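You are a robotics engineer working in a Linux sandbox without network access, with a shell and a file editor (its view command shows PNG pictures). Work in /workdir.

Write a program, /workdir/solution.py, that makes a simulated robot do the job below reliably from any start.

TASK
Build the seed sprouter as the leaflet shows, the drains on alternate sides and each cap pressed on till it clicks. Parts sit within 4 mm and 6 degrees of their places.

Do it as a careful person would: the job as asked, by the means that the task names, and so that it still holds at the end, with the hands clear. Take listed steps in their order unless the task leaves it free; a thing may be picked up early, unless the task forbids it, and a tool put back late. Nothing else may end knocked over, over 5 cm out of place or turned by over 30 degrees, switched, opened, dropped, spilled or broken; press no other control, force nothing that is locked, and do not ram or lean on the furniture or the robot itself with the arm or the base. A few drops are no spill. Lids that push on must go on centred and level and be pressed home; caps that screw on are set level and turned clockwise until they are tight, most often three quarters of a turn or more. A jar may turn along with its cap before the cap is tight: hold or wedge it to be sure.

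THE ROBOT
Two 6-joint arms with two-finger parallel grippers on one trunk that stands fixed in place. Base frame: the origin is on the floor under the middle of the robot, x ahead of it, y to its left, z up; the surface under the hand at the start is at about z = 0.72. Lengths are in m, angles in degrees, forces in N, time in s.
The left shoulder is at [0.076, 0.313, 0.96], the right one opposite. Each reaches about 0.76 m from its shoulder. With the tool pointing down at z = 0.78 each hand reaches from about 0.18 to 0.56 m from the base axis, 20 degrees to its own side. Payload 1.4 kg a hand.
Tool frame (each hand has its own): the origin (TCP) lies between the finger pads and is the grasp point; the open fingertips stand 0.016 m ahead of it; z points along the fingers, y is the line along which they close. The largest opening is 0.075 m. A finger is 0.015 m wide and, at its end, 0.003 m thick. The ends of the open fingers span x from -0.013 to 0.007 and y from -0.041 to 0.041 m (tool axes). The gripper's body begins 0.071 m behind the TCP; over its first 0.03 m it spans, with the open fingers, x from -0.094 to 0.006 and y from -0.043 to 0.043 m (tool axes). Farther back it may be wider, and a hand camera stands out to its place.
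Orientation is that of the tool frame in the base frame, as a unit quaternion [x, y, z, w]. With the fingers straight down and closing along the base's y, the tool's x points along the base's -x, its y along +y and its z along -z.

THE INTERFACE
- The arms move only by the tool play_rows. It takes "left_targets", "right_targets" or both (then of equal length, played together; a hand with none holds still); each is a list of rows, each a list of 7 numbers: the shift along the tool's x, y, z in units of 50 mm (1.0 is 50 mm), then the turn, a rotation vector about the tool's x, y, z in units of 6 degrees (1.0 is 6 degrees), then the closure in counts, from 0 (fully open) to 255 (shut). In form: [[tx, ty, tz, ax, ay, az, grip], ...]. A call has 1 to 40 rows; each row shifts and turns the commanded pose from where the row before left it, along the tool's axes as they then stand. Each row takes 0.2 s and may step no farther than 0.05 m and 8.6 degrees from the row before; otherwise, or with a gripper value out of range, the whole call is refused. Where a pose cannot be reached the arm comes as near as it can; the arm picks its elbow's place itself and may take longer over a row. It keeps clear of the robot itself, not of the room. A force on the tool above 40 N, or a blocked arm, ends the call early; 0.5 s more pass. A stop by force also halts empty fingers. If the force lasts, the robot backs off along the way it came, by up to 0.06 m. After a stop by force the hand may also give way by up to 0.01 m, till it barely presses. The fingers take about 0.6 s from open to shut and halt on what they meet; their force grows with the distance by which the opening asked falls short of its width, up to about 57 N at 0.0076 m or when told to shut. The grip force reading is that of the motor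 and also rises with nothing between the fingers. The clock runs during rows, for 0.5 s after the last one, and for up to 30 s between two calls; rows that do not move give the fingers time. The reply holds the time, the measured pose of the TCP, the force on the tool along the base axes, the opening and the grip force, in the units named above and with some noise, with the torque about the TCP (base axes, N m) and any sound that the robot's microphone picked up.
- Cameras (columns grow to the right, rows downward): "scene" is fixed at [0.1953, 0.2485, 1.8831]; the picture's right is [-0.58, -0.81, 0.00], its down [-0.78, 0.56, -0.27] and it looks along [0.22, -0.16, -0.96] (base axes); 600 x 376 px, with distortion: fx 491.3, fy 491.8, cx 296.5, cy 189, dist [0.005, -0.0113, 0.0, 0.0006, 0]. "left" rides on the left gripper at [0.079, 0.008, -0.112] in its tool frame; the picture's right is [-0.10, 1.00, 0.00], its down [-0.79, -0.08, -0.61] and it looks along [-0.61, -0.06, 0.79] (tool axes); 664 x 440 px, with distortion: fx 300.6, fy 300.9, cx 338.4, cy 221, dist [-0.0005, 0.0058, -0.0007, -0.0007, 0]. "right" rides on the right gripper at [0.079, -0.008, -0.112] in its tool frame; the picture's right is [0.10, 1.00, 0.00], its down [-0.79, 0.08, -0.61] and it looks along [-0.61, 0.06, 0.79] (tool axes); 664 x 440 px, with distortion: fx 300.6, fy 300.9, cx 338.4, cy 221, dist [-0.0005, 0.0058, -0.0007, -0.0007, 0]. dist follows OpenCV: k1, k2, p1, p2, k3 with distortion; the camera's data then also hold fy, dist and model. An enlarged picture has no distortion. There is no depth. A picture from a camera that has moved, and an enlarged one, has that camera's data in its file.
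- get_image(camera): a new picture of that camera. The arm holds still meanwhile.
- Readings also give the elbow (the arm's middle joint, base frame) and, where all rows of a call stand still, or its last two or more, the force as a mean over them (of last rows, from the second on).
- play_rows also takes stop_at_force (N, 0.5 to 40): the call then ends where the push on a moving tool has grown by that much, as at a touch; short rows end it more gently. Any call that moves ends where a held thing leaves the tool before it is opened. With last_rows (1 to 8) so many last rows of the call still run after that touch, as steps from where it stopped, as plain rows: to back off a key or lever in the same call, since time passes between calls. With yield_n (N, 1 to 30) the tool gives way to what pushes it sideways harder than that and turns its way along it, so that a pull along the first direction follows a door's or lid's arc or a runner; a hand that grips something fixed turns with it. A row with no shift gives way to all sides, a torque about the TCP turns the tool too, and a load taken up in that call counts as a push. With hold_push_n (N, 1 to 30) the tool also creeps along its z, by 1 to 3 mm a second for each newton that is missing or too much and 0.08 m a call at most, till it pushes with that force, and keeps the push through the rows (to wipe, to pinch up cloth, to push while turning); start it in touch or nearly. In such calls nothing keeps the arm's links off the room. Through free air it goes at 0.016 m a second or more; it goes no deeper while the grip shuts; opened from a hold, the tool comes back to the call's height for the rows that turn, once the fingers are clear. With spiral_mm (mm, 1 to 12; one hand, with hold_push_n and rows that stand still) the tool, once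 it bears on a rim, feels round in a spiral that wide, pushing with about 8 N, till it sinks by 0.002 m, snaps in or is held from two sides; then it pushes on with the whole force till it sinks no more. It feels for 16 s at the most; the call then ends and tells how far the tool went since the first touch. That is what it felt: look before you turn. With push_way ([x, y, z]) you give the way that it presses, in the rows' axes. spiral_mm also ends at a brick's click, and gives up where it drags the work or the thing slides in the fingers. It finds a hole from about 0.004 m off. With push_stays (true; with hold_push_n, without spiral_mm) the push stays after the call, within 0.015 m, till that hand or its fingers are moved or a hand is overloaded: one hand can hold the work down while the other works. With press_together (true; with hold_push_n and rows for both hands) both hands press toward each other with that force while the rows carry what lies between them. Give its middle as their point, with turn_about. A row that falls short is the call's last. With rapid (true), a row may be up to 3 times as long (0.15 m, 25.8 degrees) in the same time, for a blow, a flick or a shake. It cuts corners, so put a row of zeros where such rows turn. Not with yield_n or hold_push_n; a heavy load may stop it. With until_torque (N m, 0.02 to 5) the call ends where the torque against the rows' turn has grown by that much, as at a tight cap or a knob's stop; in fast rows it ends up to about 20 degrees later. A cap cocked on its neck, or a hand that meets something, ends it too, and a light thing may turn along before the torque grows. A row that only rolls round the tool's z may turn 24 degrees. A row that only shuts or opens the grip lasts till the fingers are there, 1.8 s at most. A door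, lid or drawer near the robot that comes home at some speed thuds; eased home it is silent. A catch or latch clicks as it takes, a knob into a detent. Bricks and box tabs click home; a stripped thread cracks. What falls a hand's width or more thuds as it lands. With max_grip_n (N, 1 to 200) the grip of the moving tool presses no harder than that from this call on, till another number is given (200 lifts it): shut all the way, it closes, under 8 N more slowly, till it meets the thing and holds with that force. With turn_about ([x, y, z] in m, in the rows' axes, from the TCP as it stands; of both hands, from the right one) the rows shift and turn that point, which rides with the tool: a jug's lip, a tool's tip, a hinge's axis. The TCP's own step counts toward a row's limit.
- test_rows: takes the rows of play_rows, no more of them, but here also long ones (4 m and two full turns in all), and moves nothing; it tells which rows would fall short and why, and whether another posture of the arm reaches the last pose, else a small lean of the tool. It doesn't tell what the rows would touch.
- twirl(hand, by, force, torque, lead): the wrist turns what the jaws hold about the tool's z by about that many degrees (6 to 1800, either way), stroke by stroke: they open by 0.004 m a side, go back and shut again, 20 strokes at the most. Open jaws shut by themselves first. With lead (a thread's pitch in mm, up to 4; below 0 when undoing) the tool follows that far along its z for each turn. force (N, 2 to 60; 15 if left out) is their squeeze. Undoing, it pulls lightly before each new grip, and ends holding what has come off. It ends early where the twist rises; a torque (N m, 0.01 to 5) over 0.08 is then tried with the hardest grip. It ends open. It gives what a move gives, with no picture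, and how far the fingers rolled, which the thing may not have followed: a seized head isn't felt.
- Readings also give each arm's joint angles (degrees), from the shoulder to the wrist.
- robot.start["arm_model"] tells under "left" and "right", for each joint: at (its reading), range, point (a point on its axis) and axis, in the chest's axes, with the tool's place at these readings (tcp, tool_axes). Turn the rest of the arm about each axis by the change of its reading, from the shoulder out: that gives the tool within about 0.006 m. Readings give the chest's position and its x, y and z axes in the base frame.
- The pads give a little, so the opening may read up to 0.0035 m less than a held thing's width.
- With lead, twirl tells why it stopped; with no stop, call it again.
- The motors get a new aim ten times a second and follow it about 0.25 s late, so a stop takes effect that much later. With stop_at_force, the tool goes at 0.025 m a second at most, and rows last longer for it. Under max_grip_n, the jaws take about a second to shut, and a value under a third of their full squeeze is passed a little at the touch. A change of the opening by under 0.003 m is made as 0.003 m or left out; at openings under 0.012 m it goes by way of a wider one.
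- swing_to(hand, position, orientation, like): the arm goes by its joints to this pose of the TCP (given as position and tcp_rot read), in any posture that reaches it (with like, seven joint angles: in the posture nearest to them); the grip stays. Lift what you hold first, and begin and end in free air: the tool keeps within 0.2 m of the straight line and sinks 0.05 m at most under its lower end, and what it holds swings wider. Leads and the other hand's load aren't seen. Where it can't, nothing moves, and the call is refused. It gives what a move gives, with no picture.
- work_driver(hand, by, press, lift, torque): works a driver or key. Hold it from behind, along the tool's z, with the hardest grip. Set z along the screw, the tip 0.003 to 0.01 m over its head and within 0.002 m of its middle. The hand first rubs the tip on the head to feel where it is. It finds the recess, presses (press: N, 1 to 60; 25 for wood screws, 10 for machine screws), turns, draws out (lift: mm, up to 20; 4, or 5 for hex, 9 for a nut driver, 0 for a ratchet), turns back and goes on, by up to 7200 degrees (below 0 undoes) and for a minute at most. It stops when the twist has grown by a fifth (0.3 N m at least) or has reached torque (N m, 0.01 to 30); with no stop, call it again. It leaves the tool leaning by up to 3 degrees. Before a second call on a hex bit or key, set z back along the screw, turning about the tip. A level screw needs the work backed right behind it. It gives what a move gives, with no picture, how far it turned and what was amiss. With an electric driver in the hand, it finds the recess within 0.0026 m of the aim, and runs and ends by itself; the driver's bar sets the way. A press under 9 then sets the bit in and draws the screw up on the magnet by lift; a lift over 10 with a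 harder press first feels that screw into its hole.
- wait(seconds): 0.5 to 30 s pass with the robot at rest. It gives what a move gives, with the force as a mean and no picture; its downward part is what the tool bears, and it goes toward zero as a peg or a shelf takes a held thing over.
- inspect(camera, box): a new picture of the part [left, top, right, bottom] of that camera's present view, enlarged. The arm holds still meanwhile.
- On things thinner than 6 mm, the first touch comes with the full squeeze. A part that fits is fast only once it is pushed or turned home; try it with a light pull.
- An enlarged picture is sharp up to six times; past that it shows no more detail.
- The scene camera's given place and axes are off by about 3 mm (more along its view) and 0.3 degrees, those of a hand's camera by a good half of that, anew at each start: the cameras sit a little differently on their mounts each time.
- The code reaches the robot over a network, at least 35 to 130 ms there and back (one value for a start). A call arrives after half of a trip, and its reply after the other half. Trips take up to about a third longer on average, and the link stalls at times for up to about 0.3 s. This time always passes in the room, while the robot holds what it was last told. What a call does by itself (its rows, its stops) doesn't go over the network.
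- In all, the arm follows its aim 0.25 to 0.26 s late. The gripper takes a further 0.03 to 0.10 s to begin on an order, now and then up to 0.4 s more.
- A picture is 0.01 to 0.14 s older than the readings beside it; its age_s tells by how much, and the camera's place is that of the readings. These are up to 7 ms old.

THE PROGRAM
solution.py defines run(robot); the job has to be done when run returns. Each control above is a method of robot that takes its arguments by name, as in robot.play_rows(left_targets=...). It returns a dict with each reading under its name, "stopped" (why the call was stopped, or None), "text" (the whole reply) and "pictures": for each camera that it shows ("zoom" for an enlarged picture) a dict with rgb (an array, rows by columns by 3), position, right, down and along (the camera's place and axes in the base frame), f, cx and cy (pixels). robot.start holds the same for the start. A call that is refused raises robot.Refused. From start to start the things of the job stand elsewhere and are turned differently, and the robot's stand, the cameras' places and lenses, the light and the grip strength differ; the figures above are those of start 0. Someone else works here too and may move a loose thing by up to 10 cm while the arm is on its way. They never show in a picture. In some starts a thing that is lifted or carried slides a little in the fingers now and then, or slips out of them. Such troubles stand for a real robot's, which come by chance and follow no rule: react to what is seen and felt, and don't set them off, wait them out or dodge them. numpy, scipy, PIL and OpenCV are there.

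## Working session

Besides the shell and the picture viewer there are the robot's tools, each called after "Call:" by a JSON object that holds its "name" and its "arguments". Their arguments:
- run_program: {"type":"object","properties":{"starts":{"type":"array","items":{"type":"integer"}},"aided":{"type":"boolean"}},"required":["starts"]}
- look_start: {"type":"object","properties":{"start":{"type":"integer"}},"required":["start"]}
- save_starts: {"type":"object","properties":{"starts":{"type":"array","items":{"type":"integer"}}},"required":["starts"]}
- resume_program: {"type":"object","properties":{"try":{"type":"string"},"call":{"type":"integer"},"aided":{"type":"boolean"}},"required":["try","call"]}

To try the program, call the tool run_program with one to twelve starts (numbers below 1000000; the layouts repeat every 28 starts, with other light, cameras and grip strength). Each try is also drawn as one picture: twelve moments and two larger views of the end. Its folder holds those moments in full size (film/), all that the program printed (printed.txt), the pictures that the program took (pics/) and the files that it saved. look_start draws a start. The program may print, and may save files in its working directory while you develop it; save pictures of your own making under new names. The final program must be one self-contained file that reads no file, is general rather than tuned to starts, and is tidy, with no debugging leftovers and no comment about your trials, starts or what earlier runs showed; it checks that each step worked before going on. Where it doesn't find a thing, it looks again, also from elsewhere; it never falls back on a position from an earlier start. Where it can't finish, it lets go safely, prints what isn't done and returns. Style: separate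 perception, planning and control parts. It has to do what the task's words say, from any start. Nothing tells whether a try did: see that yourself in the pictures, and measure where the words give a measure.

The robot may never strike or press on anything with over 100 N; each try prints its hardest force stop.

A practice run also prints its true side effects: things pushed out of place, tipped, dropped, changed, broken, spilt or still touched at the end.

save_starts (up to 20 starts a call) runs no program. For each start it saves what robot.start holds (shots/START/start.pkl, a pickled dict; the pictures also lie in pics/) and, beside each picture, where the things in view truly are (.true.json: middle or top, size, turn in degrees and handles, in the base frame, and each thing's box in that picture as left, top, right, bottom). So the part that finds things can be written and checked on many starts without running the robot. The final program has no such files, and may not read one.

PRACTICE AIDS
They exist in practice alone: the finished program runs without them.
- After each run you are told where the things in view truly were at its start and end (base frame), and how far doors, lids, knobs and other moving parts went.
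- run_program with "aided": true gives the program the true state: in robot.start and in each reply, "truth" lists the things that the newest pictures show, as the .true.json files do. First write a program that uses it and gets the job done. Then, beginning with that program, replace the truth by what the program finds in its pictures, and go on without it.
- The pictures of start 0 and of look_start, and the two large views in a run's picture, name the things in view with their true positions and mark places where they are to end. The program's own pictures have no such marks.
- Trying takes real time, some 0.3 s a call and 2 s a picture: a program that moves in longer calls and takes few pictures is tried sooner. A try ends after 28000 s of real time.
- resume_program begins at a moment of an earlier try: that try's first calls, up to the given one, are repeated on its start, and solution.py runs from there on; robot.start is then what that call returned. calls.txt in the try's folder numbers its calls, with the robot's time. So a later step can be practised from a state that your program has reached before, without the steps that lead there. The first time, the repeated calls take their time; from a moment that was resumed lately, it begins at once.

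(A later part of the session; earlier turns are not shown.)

```bash
cd /workdir && cat dev/p7_job.py
```

```text
# Poses to look from: swing toward the arm's own side, distance from its axis, height and lean.
VIEWPOINTS = {"left": ((-42, 0.25, 1.0, 3), (-12, 0.23, 1.01, 0), (22, 0.22, 1.01, 0), (14, 0.40, 1.0, 15), (-12, 0.42, 1.0, 15),
                       (-35, 0.42, 1.0, 15)),
              "right": ((-40, 0.25, 1.0, 3), (-28, 0.42, 1.0, 15), (0, 0.42, 1.0, 15), (-5, 0.23, 1.01, 0))}
PARKED = (10, 0.23, 0.99, 10)
KIT = [DISH, SEED_TRAY, SEED_TRAY, SEED_TRAY, WATER_TRAY, LID, holder_shape(HOLDER_SLOTS), VENT_CAP] + [SIPHON_CAP] * 4


def viewpoint(hand, swing, distance, z, lean):
    heading = ARMS[hand].side * swing * DEG
    return tool_pose(np.r_[ARMS[hand].base[:2] + distance * rot_z(heading)[:2, 0], z], heading, lean * DEG)


class Scout:
    """Moves the cameras about to find the kit's parts, and to find them again when they are gone."""

    def __init__(self, world, eyes, planner, motion):
        self.world, self.eyes, self.planner, self.motion = world, eyes, planner, motion
        self.missing = list(KIT)
        self.last_loss = np.array([0.5, 0.0, TABLE])
        self.dice = np.random.default_rng(0)

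    def park(self, hand):
        self.motion.travel(hand, viewpoint(hand, *PARKED))

    def scan(self, camera, shapes=KIT):
        count = len(self.world.parts)
        self.eyes.scan(camera, [shape for shape in self.missing if shape in shapes])
        for part in self.world.parts[count:]:
            self.missing.remove(part.shape)
        self.planner.mark_ground()

    def scan_from(self, hand, view):
        try:
            self.park(other_hand(hand))
            self.motion.grip(hand, 0.0)
            self.motion.travel(hand, viewpoint(hand, *view))
        except Mishap as mishap:
            print(mishap)
        self.scan(hand)

    def survey(self):
        """Looks over the whole table. The dish, as the scene camera sees it, gives the hands' cameras a first bearing."""
        for hand in HANDS:
            self.motion.grip(hand, 0.0)
            self.park(hand)
        self.scan("scene", [DISH])
        for hand in HANDS:
            for view in VIEWPOINTS[hand]:
                self.scan_from(hand, view)
        self.park("right")
        for part in self.world.parts:
            if part.shape in (DISH, *TRAYS):
                self.eyes.look("scene", part)

    def search(self):
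        """Looks for what is missing: from where the cameras are, from the viewpoints, and from near them."""
        def remoteness(choice):
            camera = self.world.lens[choice[0]].moved(viewpoint(choice[0], *choice[1]) @ self.world.mount(choice[0]))
            return length(camera.project(self.last_loss) - camera.centre) + 1000 * length(camera.eye - self.last_loss)

        for camera in HANDS + ("scene",):
            if self.missing:
                self.scan(camera)
        choices = sorted(((hand, view) for hand in HANDS for view in VIEWPOINTS[hand] if not self.world.held(hand)), key=remoteness)
        choices += [(hand, view + self.dice.uniform(-1, 1, 4) * (14, 0.04, 0.0, 6)) for hand, view in choices]
        for hand, view in choices:
            if self.missing:
                self.scan_from(hand, view)
        if self.missing:
            self.scan("scene")

    def forget(self, part):
        self.last_loss = self.world.frame(part)[:3, 3]
        self.world.parts.remove(part)
        self.missing.append(part.shape)

    def find_stack(self, camera, top):
        """Looks for the stack, which is not where it was."""
        if not any(self.eyes.follow(eye, top) for eye in (camera, "scene", other_hand(camera))) and not top.built:
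            self.forget(top)

    def check_around(self, hand, place, without):
        """Makes sure that the loose parts near a place, where the hand is about to go down, are still where they were."""
        for part in self.world.loose():
            if part is not without and length((part.frame[:3, 3] - place)[:2]) < 0.17 + part.shape.size[1] / 2:
                looks = []
                for camera in (hand, "scene", other_hand(hand)):
                    if True not in looks and self.eyes.in_view(camera, part):
                        looks.append(self.eyes.look(camera, part, nudge(part), self.eyes.SURE))
                if False in looks and True not in looks:
                    self.forget(part)
                    raise Mishap(f"the {part.shape.name} has been moved")


class Handler:
    """Takes, drags, sets down and fits single parts, and checks each move in pictures."""

    def __init__(self, world, eyes, planner, motion, scout):
        self.world, self.eyes, self.planner, self.motion, self.scout = world, eyes, planner, motion, scout
        self.wary = True

    def approach(self, part, hand, grasp, heights):
        """Comes down to the grasp by these heights, measuring the part at each."""
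        def above(height):
            return shifted(part.frame @ grasp, height * UP)

        self.motion.travel(hand, above(heights[0]))
        for height in heights:
            within, first = 1.5 * MM + 0.07 * height, height == heights[0]
            for _ in range(3):
                self.motion.settle(hand, above(height), within)
                there = self.eyes.look(hand, part, nudge(part), self.eyes.SURE if first else 0.5)
                if there is False:
                    self.scout.forget(part)
                    raise Mishap(f"the {part.shape.name} is not where it was")
                if size_of(step_between(self.world.tool(hand), above(height))) < within:
                    break
            if first and self.wary:
                self.scout.check_around(hand, above(0.0)[:3, 3], there and part)

    def take(self, source, carry):
        """Takes the part that the source offers, and gives it."""
        world, motion, hand, grasps = self.world, self.motion, carry.hand, grasps_of(source.shape)
        self.scout.park(other_hand(hand))
        motion.grip(hand, grasps.approach)
        self.approach(source.part, hand, source.offset @ carry.grasp, PICK_HEIGHTS[::-1])
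        motion.grip(hand, 0.0)
        if not self.holds(hand, source.shape):
            motion.grip(hand, grasps.approach)
            self.scout.forget(source.part)
            raise Mishap(f"the fingers missed the {source.shape.name}")
        part = source.part
        if source.rest:
            part.shape, part = source.rest, world.add(source.shape, source.frame, spread(MM, DEG))
        world.pinch(part, hand, carry.grasp)
        motion.lift(hand, PICK_HEIGHTS[-1])
        self.see_held(hand, part)
        return part

    def drag(self, part, carry):
        """Draws the part over the table with the tips of the shut fingers."""
        motion, hand = self.motion, carry.hand
        self.scout.park(other_hand(hand))
        motion.grip(hand, 0.0)
        self.approach(part, hand, carry.grasp, (PICK_HEIGHTS[-1], 25 * MM, 6 * MM))
        motion.inch(hand, ((part.frame @ carry.grasp - self.world.tool(hand))[2, 3] - 3.5 * MM) * UP)
        start = self.world.read[hand]
        motion.push(hand, [start], 3.0)
        motion.push(hand, [shifted(start, share * (carry.seat.frame - part.frame)[:3, 3]) for share in np.linspace(0, 1.1, 6)], 3.0)
        motion.lift(hand, PICK_HEIGHTS[-1])
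        self.scout.forget(part)

    def holds(self, hand, shape):
        opening = self.world.opening[hand]
        return opening > 0.8 * MM and abs(opening - grasps_of(shape).width) < 3.6 * MM

    def see_held(self, camera, part):
        """Measures a held part, which may have slid a little or far. Tells what a look tells."""
        self.feel_held(part)
        seen = self.eyes.look(camera, part, slide(part))
        return self.eyes.look(camera, part, slide(part, 2.5)) if seen is False else seen

    def feel_held(self, part):
        if not self.holds(part.hand, part.shape):
            raise Mishap(f"the {part.shape.name} slipped out")

    def miss(self, part, seat, height=0.0):
        """The step from this height over the seat to where the part is."""
        step = step_between(shifted(seat.frame, height * UP), self.world.frame(part))
        step[5] *= bool(part.shape.period)
        return step

    def proud(self, part, seat):
        """How far the highest corner of the part stands over where it should be."""
        return (apply(self.world.frame(part), part.shape.corners) - apply(seat.frame, part.shape.corners))[:, 2].max()

    def bring(self, part, seat, height, within):
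        self.motion.settle(part.hand, shifted(seat.frame, height * UP) @ inverse(part.frame), within)

    def lower(self, part, seat):
        """Lowers the part till something bears it. A cap goes in short steps, so that it presses little if it catches."""
        stride, give = (2.5 * MM, 2.8 * MM) if part.shape in CAPS else (5 * MM, 4 * MM)
        for _ in range(14):
            left = self.miss(part, seat)[2]
            if left < -5 * MM or self.motion.lag(part.hand) > (1.2 * MM if left < 2 * MM else give):
                break
            self.motion.inch(part.hand, -min(stride, max(left + 0.5 * MM, 2 * MM)) * UP)

    def plumb(self, hand, base, watcher):
        """By the cap that the hand holds, draws the layers within their play till the top one is over the dish."""
        dish = next(part for part in self.world.parts if part.shape is DISH)
        for _ in range(6):
            self.world.loosen(base, on_table(base.shape, 1.5 * MM, 0.5 * DEG))
            if not self.eyes.look(watcher, base, nudge(base)):
                return
            offset = (dish.frame - base.frame)[:3, 3] * (1, 1, 0)
            if length(offset) < 1.2 * MM:
                return
            self.motion.inch(hand, offset * min(1.0, 3 * MM / length(offset)))

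    def watch(self, part, base, watcher):
        """Measures the held part against its base, and makes sure that both are as expected."""
        self.feel_held(part)
        seen = there = None
        if part.shape not in (LID, *TRAYS) or watcher not in HANDS:
            there = self.eyes.look(part.hand, base, nudge(base))
        if part.shape not in CAPS:
            seen, there = self.eyes.compare(watcher, part, base)
        if there is False:
            self.check_base(base, watcher)
        if not seen and self.see_held(watcher, part) is False and watcher in HANDS and not self.see_held(part.hand, part):
            self.world.loosen(part, slide(part))
            raise Mishap(f"the {part.shape.name} is not seen in the fingers as expected")

    def check_base(self, base, watcher):
        if self.eyes.look(watcher, base, nudge(base)) is False and watcher in HANDS:
            self.scout.find_stack(watcher, base)
            raise Mishap(f"the {base.shape.name} is not where it was")

    def press(self, hand):
        """Presses straight down, harder and harder, till a click is heard or the push is as hard as a cap can need."""
        line = self.world.read[hand]
        for force in np.arange(6.0, 35.0, 3.5):
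            line = shifted(line, (self.world.read[hand] - line)[2, 3] * UP)
            if not self.motion.clicked and self.world.force[hand][2] < 31:
                self.motion.push(hand, [line], force)
        self.motion.push(hand, [line], 0.0)

    def let_go(self, part, seat):
        hand = part.hand
        self.world.hand_over(part, None)
        self.motion.grip(hand, grasps_of(part.shape).release)
        self.world.loosen(part, spread(MM, DEG))
        self.motion.lift(hand, seat.heights[-1])

    def carry_over(self, part, seat):
        """Carries the held part to where its way down to the seat begins."""
        self.scout.park(other_hand(part.hand))
        self.motion.travel(part.hand, shifted(seat.frame, seat.entry * UP) @ inverse(part.frame))
        self.see_held(part.hand, part)

    def set_down(self, part, seat):
        hand = part.hand
        self.carry_over(part, seat)
        if self.wary:
            self.scout.check_around(hand, seat.frame[:3, 3], part)
        self.bring(part, seat, seat.gates[0], 1.5 * MM)
        self.lower(part, seat)
        self.let_go(part, seat)
        self.world.reset(part, levelled(part.frame, TABLE), nudge(part))
        if self.eyes.look(hand, part) is False:
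            self.scout.forget(part)

    def post_watcher(self, part, seat):
        """Sets the free hand where its camera sees the seat. Gives the camera that is to watch."""
        watcher = other_hand(part.hand)
        lookout = self.planner.lookout(watcher, part, seat)
        if lookout is None:
            self.scout.park(watcher)
            return "scene"
        self.motion.grip(watcher, 0.0)
        self.motion.travel(watcher, lookout)
        return watcher

    def align(self, part, seat, watcher, stops):
        """Leads the part down by these stops (height and leeway), measuring it against the base at each."""
        for height, within in stops:
            for _ in range(4):
                self.bring(part, seat, height, 0.7 * within)
                self.watch(part, seat.base, watcher)
                miss = size_of(self.miss(part, seat, height), part.shape.size[1] / 2)
                if miss < within:
                    break
            if miss > within + MM:
                raise Mishap(f"the {part.shape.name} does not line up")

    def insert(self, part, seat, watcher):
        """Lowers the part into its seat. Where it catches, it is lifted and lined up anew."""
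        stops = [(seat.entry, 5 * MM), (seat.gates[0] + 10 * MM, 2 * MM)]
        for _ in range(3):
            self.align(part, seat, watcher, stops + [(gate, 0.7 * MM) for gate in seat.gates])
            self.motion.clicked, stops = False, []
            self.lower(part, seat)
            if part.shape in CAPS:
                self.see_held(watcher, part)
            else:
                self.watch(part, seat.base, watcher)
            if self.proud(part, seat) < 4 * MM or self.motion.clicked:
                return
            self.motion.lift(part.hand, seat.gates[0])
            self.world.loosen(part, slide(part, 0.4))
            self.world.loosen(seat.base, on_table(seat.base.shape, 1.5 * MM, DEG))
            self.check_base(seat.base, watcher)
        raise Mishap(f"the {part.shape.name} does not go in")

    def install(self, part, seat):
        """Fits the held part onto its seat, and checks that it sits there."""
        hand, base = part.hand, seat.base
        self.carry_over(part, seat)
        watcher = self.post_watcher(part, seat)
        self.check_base(base, watcher)
        self.insert(part, seat, watcher)
        if part.shape in CAPS:
            self.press(hand)
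        fast = part.shape in CAPS and self.motion.clicked
        if fast and watcher in HANDS:
            self.plumb(hand, base, watcher)
        self.let_go(part, seat)
        self.eyes.look(watcher, base, nudge(base))
        if fast:
            self.world.reset(part, seat.frame, spread(0.5 * MM, 0.5 * DEG))
        else:
            self.check_seating(part, seat, (watcher, hand))

    def check_seating(self, part, seat, cameras):
        for slack in (spread(2 * MM, 2 * DEG), spread(7 * MM, 7 * DEG)):
            if any([self.eyes.look(camera, part, slack) for camera in cameras]):
                break
        else:
            self.scout.forget(part)
            raise Mishap(f"the {part.shape.name} is not on its seat")
        if part.shape in CAPS:
            raise Mishap(f"the {part.shape.name} has not clicked")
        miss = self.miss(part, seat)
        if length(miss[:2]) > 2.8 * MM or self.proud(part, seat) > 3 * MM or length(miss[3:]) > 4.5 * DEG:
            raise Mishap(f"the {part.shape.name} does not sit right")


# The leaflet's steps: the part, and for a tray the side of its drain (degrees from straight ahead).
LEAFLET = [(SEED_TRAY, -90), (DIVIDER, None), (SIPHON_CAP, None), (SEED_TRAY, 90), (DIVIDER, None), (SIPHON_CAP, None),
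           (SEED_TRAY, -90), (DIVIDER, None), (SIPHON_CAP, None), (WATER_TRAY, 90), (SIPHON_CAP, None),
           (LID, None), (VENT_CAP, None)]


class Job:
    """Works through the leaflet, with several attempts at each step."""

    ATTEMPTS, DRAGS = 14, 7

    def __init__(self, robot):
        self.world = World(robot.start)
        self.eyes, self.planner = Eyes(robot, self.world), Planner(self.world)
        self.motion = Motion(robot, self.world, self.planner)
        self.scout = Scout(self.world, self.eyes, self.planner, self.motion)
        self.handler = Handler(self.world, self.eyes, self.planner, self.motion, self.scout)
        self.stack, self.drags = [], 0

    def load(self):
        return next((part for part in self.world.parts if part.hand), None)

    def top(self):
        """The part that the next one goes on."""
        if not self.stack and not self.world.loose(DISH):
            raise Mishap("the dish is not found")
        return (self.stack or self.world.loose(DISH))[-1]

    def clear_way(self, part):
        """Brings the part nearer, if it is out of reach or would be once the sprouter has grown."""
        later = [(TOWER, levelled(self.top().frame, TABLE))]
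        if part.shape in (DISH, DIVIDER) or part.shape.colour == "wood" or self.planner.within_reach(part.shape, part.frame, later):
            return
        carry = self.planner.rescue(part, later)
        if carry:
            self.handler.set_down(self.handler.take(Source(part), carry), carry.seat)
        elif part.shape in (LID, *CAPS) and self.drags < self.DRAGS and (carry := self.planner.drag(part, later)):
            self.drags += 1
            self.handler.drag(part, carry)
            self.scout.search()

    def attempt(self, shape, side):
        """Brings a step of the leaflet nearer to its end. Tells whether it is done."""
        self.scout.search()
        if not self.load():
            for part in self.world.loose():
                if part in self.world.parts:
                    self.clear_way(part)
        part, seat = self.load(), seat_on(self.top(), shape, side)
        if not part:
            source, carry = self.planner.fetch(shape, seat)
            if not carry:
                raise Mishap(f"no {shape.name} is within reach")
            part, seat = self.handler.take(source, carry), carry.seat
        elif self.planner.setbacks % 4 == 3 and part.shape is not DIVIDER:
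            seat = None
        seat = seat and part.shape is shape and self.planner.placing(part, [seat])
        if seat and seat.base:
            self.handler.install(part, seat)
            seat.base.built = part.built = True
            self.stack += [part] * (shape in (LID, *TRAYS))
            return True
        self.put_away(part, seat)
        return False

    def put_away(self, part, seat=None):
        """Sets the held part down on the table."""
        seat = seat or self.planner.placing(part, self.planner.rests(part.shape, self.world.frame(part)[:3, 3], self.world.bodies([part])))
        if not seat:
            raise Mishap(f"there is no free place for the {part.shape.name}")
        self.handler.set_down(part, seat)

    def recover(self):
        """Notes what has left the fingers, and gets the hands clear."""
        for hand in HANDS:
            part = self.world.held(hand)
            if part and not self.handler.holds(hand, part.shape):
                self.scout.forget(part)
            if self.planner.clearance(hand) < 15 * MM:
                self.motion.lift(hand, 55 * MM)

    def persist(self, action, attempts):
        """Repeats an action, recovering from mishaps, till it tells that it is done. Tells whether it did."""
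        troubled, setbacks = False, 0
        for _ in range(attempts):
            self.handler.wary = setbacks < attempts // 2
            self.planner.reconsider(setbacks)
            try:
                if troubled:
                    self.recover()
                troubled = False
                if action():
                    return True
            except Mishap as mishap:
                print(mishap)
                troubled, setbacks = True, setbacks + 1
        return False

    def finish(self):
        """Sets down what is still held, and takes both hands away."""
        if self.load():
            self.put_away(self.load())
        for hand in HANDS:
            self.scout.park(hand)
        return True

    def run(self):
        self.persist(lambda: self.scout.survey() or True, 2)
        for index, (shape, side) in enumerate(LEAFLET):
            if not self.persist(lambda: self.attempt(shape, side), self.ATTEMPTS):
                print("Not done:", ", ".join(shape.name for shape, _ in LEAFLET[index:]))
                break
        else:
            print("The sprouter is built.")
        self.persist(lambda: self.recover() or self.finish(), 3)


def run(robot):
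    Job(robot).run()
```

```bash
cd /workdir && cat dev/d3.py && echo ------- && cat dev/d1.py && echo ------- && cat dev/x_drop.py && echo ------ && cat dev/trace.py && cat dev/lib.py && cat build.sh && cat dev/sub.py && ls runs
```

```text
# offline stray scans on run 019
from d1 import *
import multiprocessing as mp
class Fake(Eyes):
    def picture(self,camera): return self.pic
    def look(self,*a,**k): return None
    def close_up(self,camera,points,margin):
        c=points.mean(0); best=None
        for z in self.zooms:
            if length(np.array(z.t['centre'])-c)<0.02:
                p=picture_of(z); u=p.project(points)
                if u.min()>0 and u[:,0].max()<p.width and u[:,1].max()<p.height:
                    p.pose=self.world.camera_pose(camera)@inverse(self.pic.read_pose)@p.read_pose; return p
        p=self.pic; u=p.project(points); pad=margin*p.focal[0]/length(c-p.eye); lo=np.maximum(u.min(0)-pad,0).astype(int); hi=np.minimum(u.max(0)+pad,(p.width,p.height)).astype(int)
        if (hi-lo).min()<8: return p
        q=copy.copy(p); k=2; q.rgb=cv2.resize(p.rgb,None,fx=k,fy=k,interpolation=cv2.INTER_CUBIC); q.height,q.width=q.rgb.shape[:2]; q.focal=p.focal*k; q.centre=(p.centre+.5)*k-.5
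        q.tones=cv2.GaussianBlur(np.sqrt(q.rgb.astype(np.float32)/255),(0,0),0.6); q.hidden=cv2.resize(p.hidden,None,fx=k,fy=k,interpolation=cv2.INTER_NEAREST); q.pose=self.world.camera_pose(camera); return q
def one(job):
    s,tag,shape_name=job; shape=BY[shape_name]
    S,parts=shots('019_start%d'%s); T=things(S,tag); st=pickle.load(open(f'/workdir/shots/{s}/start.pkl','rb')); out=[]; ims=[]
    for k,r in enumerate(S):
        if r.tag!=tag or r.t: continue
        w=World(st); t0=time.time()
        for t in T:
            sh=SHAPES.get(t['name'])
            if not sh or sh is DIVIDER or sh in CAPS: continue
            stacked=abs(t['centre'][2]-0.78)<0.002 or sh is DISH
            if sh is shape and not stacked or t['tilt']>2 or (t['centre'][2]>0.75 and not stacked): continue
            if sh in HOLDERS: sh=holder_shape(())
            w.add(sh,truth_pose(t),spread(MM,DEG)).built=stacked
        if not w.loose(DISH) and not any(p.shape is DISH for p in w.parts): pass
        pic=picture_of(r); n=len(w.error); w.doubt[:n,:n]*=0.002
        if r.cam in HANDS: w.read[r.cam]=pic.read_pose@inverse(w.given_mount[r.cam])
        w.given_mount[r.cam]=inverse(w._carrier(r.cam))@pic.pose
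        E=Fake(None,w); E.pic=pic; E.zooms=[]
        for z in S[k+1:]:
            if not z.t: break
            E.zooms.append(z)
        n0=len(w.parts); E.scan(r.cam,[shape]*4,True); txt=[]
        for p in w.parts[n0:]:
            m=apply(p.frame,p.shape.middle); c=min((t for t in T if SHAPES.get(t['name']) is shape),key=lambda t:length(np.array(t['centre'])-m)); e=(m-c['centre'])/MM
            tl=tilt_of(p.frame@(ON_EDGE[0] if p.shape is FLAT_DIVIDER else pose()))/DEG
            txt.append('%s#%d(z%.0f t%d):%s%s t%.0f'%(p.shape.name[:2],T.index(c),(c['centre'][2]-TABLE)/MM,c['tilt'],'FALSE' if length(e)>12 else '',np.round(e).astype(int),tl))
        if txt: out.append('   %d %s %s %.0fs'%(r.n,r.cam[0],' '.join(txt),time.time()-t0))
    return '%d %s %s truth %s\n'%(s,tag,shape_name,['#%d z%.0f t%d'%(T.index(t),(t['centre'][2]-TABLE)/MM,t['tilt']) for t in T if SHAPES.get(t['name']) is shape])+'\n'.join(out)
if __name__=='__main__':
    cv2.setNumThreads(1)
    jobs=[(int(s),sys.argv[1],sys.argv[2]) for s in sys.argv[3:]]
    with mp.Pool(2) as p:
        for r in p.imap(one,jobs): print(r,flush=True)
-------
from lib import *
def shots(run):
    d='/workdir/runs/'+run; S,parts=pickle.loads(open(d+'/shots.bin','rb').read()); F=files_of(d); out=[]
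    for tag,n,cam,P,hid,truth,t in S:
        r=Rec(); r.n,r.cam,r.P,r.hid,r.dir,r.tag,r.truth,r.t=n,cam,P,hid,d,tag,truth,t; out.append(r)
    return out,parts
def things(S,tag):
    th={}
    for r in S:
        if r.tag==tag and r.truth:
            for t in r.truth: th[t['name'],tuple(np.round(t['centre'],2))]=t
    return list(th.values())
if __name__=='__main__':
    ims=[]
    for s in (0,2,6,7,9,11):
        S,parts=shots('019_start%d'%s)
        print(s,'; '.join('%s z%.0f t%s'%(t['name'].split()[-2][:3]+t['name'].split()[-1][:3],(t['centre'][2]-TABLE)/MM,t['tilt']) for t in things(S,'small') if 'cap' in t['name'] or t['name']=='white tray divider'))
        print('   ','; '.join('%s z%.0f t%s'%(t['name'],(t['centre'][2]-TABLE)/MM,t['tilt']) for t in things(S,'large') if t['name'] in SHAPES and SHAPES[t['name']] in (LID,*TRAYS)))
        ims.append(label(cv2.imread(files_of(S[0].dir)[[r for r in S if r.tag=='large' and r.cam=='right'][0].n]),str(s)))
    montage([cv2.resize(i,None,fx=.8,fy=.8) for i in ims],'/workdir/tmp/a.png',3)
-------
def run(robot):
    import pickle
    job = Job(robot); w, H, M, P, S, E = job.world, job.handler, job.motion, job.planner, job.scout, job.eyes
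    rng = np.random.default_rng(int(abs(robot.start['pictures']['left']['rgb'].astype(int).sum()) % 100000))
    job.persist(lambda: S.survey() or True, 2); S.search()
    job.persist(lambda: job.attempt(SEED_TRAY, -90), 4)
    H.wary = False
    def walk_drop(hand, aims, k, opening):
        frames = [M.aim(hand)] + list(aims); steps = [step_between(pose(), inverse(a) @ b) for a, b in zip(frames, frames[1:])][:k + 2]
        g = int(round(255 * (1 - opening / WIDEST)))
        rows = [[float(v) for v in np.r_[s[:3] / (50 * MM), s[3:] / (6 * DEG)]] + [255 if i < k else g] for i, s in enumerate(steps)][-40:]
        w.note(robot.play_rows(**{hand + '_targets': rows})); M.closure[hand] = g
        log('DROP at', where(frames[min(k + 1, len(frames) - 1)]))
    def drop(shape, low):
        seat = seat_on(job.top(), shape, 90)
        if shape is VENT_CAP: seat = seat_on(job.top(), SIPHON_CAP, 90)
        source, carry = P.fetch(shape, seat)
        if not carry: return
        lift = M.lift
        if low:
            def lift2(hand, height):
                read = w.read[hand]; aims = M.eased([read, shifted(read, height * UP)], 0.35)
                walk_drop(hand, aims, int(rng.integers(2, 7)), grasps_of(shape).width + 8 * MM); raise Mishap('dropped')
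            M.lift = lift2
        try:
            part = H.take(source, carry); hand = part.hand
            route = P.route(hand, shifted(carry.seat.frame, (carry.seat.entry + rng.uniform(0, 0.07)) * UP) @ inverse(part.frame))
            aims = M.eased([M.aim(hand), *route], 1.0)
            walk_drop(hand, aims, int(len(aims) * rng.uniform(0.25, 0.9)), grasps_of(shape).width + 8 * MM)
        except Mishap: pass
        M.lift = lift
        if job.load(): w.parts.remove(job.load())
        job.recover(); S.park(carry.hand)
    shots = []
    def shoot(tag):
        for camera, view in [('scene', None)] + [(h, v) for h in HANDS for v in VIEWPOINTS[h]]:
            if view:
                S.park(other_hand(camera)); M.grip(camera, 0.0); M.travel(camera, viewpoint(camera, *view))
            S.missing = []; E.scan.__func__(E, camera, []) if False else None
            known = [p for p in w.parts if p.built and E.in_view(camera, p)]
            for p in known[-1:]: E.look(camera, p)
            pic = E.picture(camera); truth = _S['truth']
            shots.append((tag, _S['n'], camera, pic.pose.copy(), np.packbits(pic.hidden), truth, None))
            things = truth['things'] if isinstance(truth, dict) and 'things' in truth else truth
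            if isinstance(things, dict): things = things.get(camera, [])
            try:
                for t in things:
                    c = np.array(t['centre'])
                    if tag == 'small' and ('cap' in t['name'] or t['name'] == 'white tray divider') and pic.shows(pic.project(c[None]), 20)[0] and (camera == 'scene' or length(c - pic.eye) < 0.47):
                        z = E.close_up(camera, c[None], 75 * MM if 'divider' in t['name'] else 30 * MM)
                        shots.append((tag, _S['n'], camera, z.pose.copy(), np.packbits(z.hidden), None, t))
            except Exception: log(traceback.format_exc())
        S.park('right'); S.park('left')
        open('shots.bin', 'wb').write(pickle.dumps((shots, [(p.shape.name, getattr(p.shape, 'slots', None), p.frame, p.built) for p in w.parts])))
    for shape, low in [(DIVIDER, True), (DIVIDER, False), (DIVIDER, False), (SIPHON_CAP, True), (SIPHON_CAP, False), (SIPHON_CAP, False), (SIPHON_CAP, False), (VENT_CAP, False)]:
        try: drop(shape, low)
        except Mishap: pass
    shoot('small')
    for shape, low in [(SEED_TRAY, False), (WATER_TRAY, False), (LID, False)]:
        try:
            if shape is LID: drop(shape, low)
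            else: drop(shape, low)
        except Mishap: pass
    shoot('large')
------


# ---- dev tracing ----
import pickle, time, traceback, os
_T=open('trace.txt','w'); _S={'n':0,'t':0.0,'truth':{},'job':None}
def log(*a): print('%4d %6.1f'%(_S['n'],_S['t']),*a,file=_T,flush=True)
def fmt(step): return '[%s|%s]'%(' '.join('%.1f'%x for x in step[:3]/MM),' '.join('%.1f'%x for x in step[3:]/DEG))
def where(F): return '(%.0f,%.0f,%.1f y%.1f t%.1f)'%(F[0,3]/MM,F[1,3]/MM,(F[2,3]-TABLE)/MM,yaw_of(F)/DEG,tilt_of(F)/DEG)
class _Spy:
    def __init__(s,r): s._r=r; s.start=r.start; s.Refused=r.Refused
    def __getattr__(s,name):
        f=getattr(s._r,name)
        def g(**k):
            r=f(**k); _S['n']+=1; _S['t']=r.get('time_s',_S['t'])
            if 'truth' in r: _S['truth']=r['truth']
            if name=='play_rows':
                _S.setdefault('plays',[]).append((_S['n'],k,{a:b for a,b in r.items() if a not in ('pictures','text','truth')}))
                h='left' if 'left_targets' in k else 'right'; rows=np.array(k[h+'_targets']); o={a:b for a,b in k.items() if not a.endswith('_targets')}
                log('   play',h[0],len(rows),'d=%.1f'%(np.linalg.norm(rows[:,:3].sum(0))*50),'g%d'%rows[-1,6],'(%.1f %.1f %.1f)'%tuple((np.array(r[h+'_position'])-TABLE*UP)/MM),'F',r[h+'_force'],'o=%.1f'%(r[h+'_opening']/MM),o or '',r['stopped'] or '')
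                extra=[l for l in r['text'].split('\n') if not l.startswith(('left_','right_','chest','time_s')) and 'joints allow' not in l]
                if any(extra): log('   TEXT',' / '.join(extra)[:600])
            return r
        return g
_fit0=fit_edges
def fit_edges(picture,shape,guess,doubt,others=()):
    f=_fit0(picture,shape,guess,doubt,others)
    log('     fit',picture.camera[0],'x%.1f'%(picture.focal[0]/(491 if picture.camera=='scene' else 300)),shape.name,'n%d m%.2f %.2f r%.2f s%.2f'%(f.seen,f.main,f.minor,f.rings,f.score),fmt(step_between(guess,f.frame)),'sd',fmt(np.sqrt(np.diag(doubt))))
    _S.setdefault('fits',[]).append((_S['n'],picture.camera,picture.pose.copy(),np.packbits(picture.hidden),shape.name,getattr(shape,'slots',None),guess.copy(),doubt.copy(),f.frame.copy(),[(o.name,getattr(o,'slots',None),F.copy()) for o,F in others],bool(picture.lens.any())))
    return f
def _wrap(cls,name,before=None,after=None):
    if not hasattr(cls,name): return
    f=getattr(cls,name)
    def g(self,*a,**k):
        if before: log(before(self,*a,**k))
        r=f(self,*a,**k)
        if after: log(after(self,r,*a,**k))
        return r
    setattr(cls,name,g)
def _rel(j,part,seat): return fmt(j.miss(part,seat))
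_wrap(World,'add',after=lambda w,r,*a,**k:'ADD %s %s'%(r.shape.name,where(r.frame)))
_wrap(Handler,'take',before=lambda j,s,c:'TAKE %s %s %s lean %.0f cost %.1f %s'%(s.shape.name,where(s.frame),c.hand,math.acos(-c.grasp[2,2])/DEG,c.cost,'' if c.seat.base else 'RELAY'),
      after=lambda j,r,s,c:' held off plan %s'%fmt(step_between(inverse(c.grasp),r.frame)))
_wrap(Handler,'drag',before=lambda j,p,c:'DRAG %s %s %s lean %.0f cost %.1f to %s'%(p.shape.name,where(p.frame),c.hand,math.acos(-c.grasp[2,2])/DEG,c.cost,where(c.seat.frame)))
_wrap(Handler,'install',before=lambda j,p,s:'INSTALL %s on %s'%(p.shape.name,where(s.base.frame)),after=lambda j,r,p,s:'DONE %s rel %s at %s'%(p.shape.name,_rel(j,p,s),where(p.frame)))
_wrap(Handler,'bring',before=lambda j,p,s,h,*a,**k:'  bring to %.1f from %s'%(h/MM,_rel(j,p,s)))
_wrap(Handler,'lower',before=lambda j,p,s,*a:'  LOWER from %s in hand %s'%(_rel(j,p,s),where(p.frame)),after=lambda j,r,p,s,*a:'  lowered %s lag %.1f'%(_rel(j,p,s),j.motion.lag(p.hand)/MM))
_wrap(Handler,'press',after=lambda j,r,h:'  PRESSED clicked %s'%(j.motion.clicked))
_wrap(Handler,'let_go',before=lambda j,p,s,*a,**k:'  let go at %s'%_rel(j,p,s))
_wrap(Motion,'push',after=lambda m,r,h,R,f:'  pushed %.1f F %s drift %s'%(f,m.world.force[h],fmt(step_between(R[-1],m.world.read[h]))))
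_wrap(World,'loosen',before=lambda w,p,d:'     loosen %s %.1f'%(p.shape.name,math.sqrt(np.diag(d)[:3].max())/MM))
_wrap(Scout,'survey',after=lambda j,r:'SURVEY missing %s errors %s\n'%([s.name for s in j.missing],[np.round(j.world.error[j.world.arm_states[h][:6]]/DEG,1) for h in HANDS])+'\n'.join('      %s %s'%(p.shape.name,where(p.frame)) for p in j.world.parts))
_wrap(Planner,'lookout',after=lambda P,r,h,p,s:'  lookout none' if r is None else '  lookout %s'%np.round(((r@P.world.mount(h))[:3,3]-s.frame[:3,3])/MM))
_off=lambda j,b:np.round((b.frame-[q for q in j.world.parts if q.shape is DISH][0].frame)[:2,3]/MM,1)
_wrap(Handler,'plumb',before=lambda j,h,b,w:'  plumb from %s'%_off(j,b),after=lambda j,r,h,b,w:'  PLUMB %s'%_off(j,b))
_wrap(Motion,'inch',before=lambda m,h,s:'   inch %s lag %.1f'%(np.round(s/MM,1),m.lag(h)/MM))
_wrap(Job,'run',after=lambda j,r:'END stack '+' '.join('%s(%.1f,%.1f)'%(p.shape.name[:4],*((p.frame-[q for q in j.world.parts if q.shape is DISH][0].frame)[:2,3]/MM)) for p in j.stack))
_mi=Mishap.__init__
def _mish(self,*a): _mi(self,*a); log('MISHAP',*a)
Mishap.__init__=_mish
_run0=run
def run(robot):
    t0=time.process_time()
    try: _run0(_Spy(robot))
    except BaseException: log(traceback.format_exc()); raise
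    finally:
        import zlib
        open('plays.bin','wb').write(zlib.compress(pickle.dumps((_S.get('plays',[]),{a:b for a,b in robot.start.items() if a not in ('pictures','text','truth')}))))
        open('fits.bin','wb').write(zlib.compress(pickle.dumps(_S.get('fits',[])))); log('END cpu %.0f'%(time.process_time()-t0))
import glob as _g
for _f in sorted(_g.glob('/workdir/dev/p[0-9]*_*.py'))+['/workdir/dev/dbg.py','/workdir/dev/fits.py']:
    exec(compile(open(_f).read(),_f,'exec'))
#!/bin/bash
# build.sh [final|extra.py]
cd /workdir/dev
python3 - "$@" <<'P'
import glob,sys
s='\n\n\n'.join(open(f).read().strip('\n') for f in sorted(glob.glob('p[0-9]*_*.py')))+'\n'
if sys.argv[1:]!=['final']:
    for f in sys.argv[1:]: s+='\n\n'+open(f).read()
    s+=open('trace.py').read()
open('/workdir/solution.py','w').write(s); compile(s,'solution.py','exec'); print(len(s.split('\n')),'lines')
P
def sub(f,pairs):
    s=open(f).read()
    for a,b in pairs:
        assert a in s,(f,a)
        s=s.replace(a,b)
    open(f,'w').write(s)
def between(f,a,b,new):
    s=open(f).read(); i=s.index(a); j=s.index(b,i+1) if b else len(s)
    open(f,'w').write(s[:i]+new+s[j:])
002_start0
003_start2
004_start0
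005_start0
006_start0
007_start0
008_start0
008_start1
008_start3
008_start6
009_start1
009_start2
010_start2
011_start0
011_start1
011_start2
011_start3
012_start0
012_start3
013_start0
013_start3
014_start1
014_start13
014_start2
014_start3
014_start5
014_start8
015_start0
015_start5
016_start5
016_start7
016_start8
017_start10
017_start11
017_start12
017_start28
017_start29
017_start31
017_start4
017_start5
017_start6
017_start7
017_start8
017_start9
018_start12
018_start28
018_start30
018_start32
018_start33
018_start34
018_start35
018_start36
018_start37
018_start4
018_start40
018_start41
019_start0
019_start11
019_start2
019_start6
019_start7
019_start9
```

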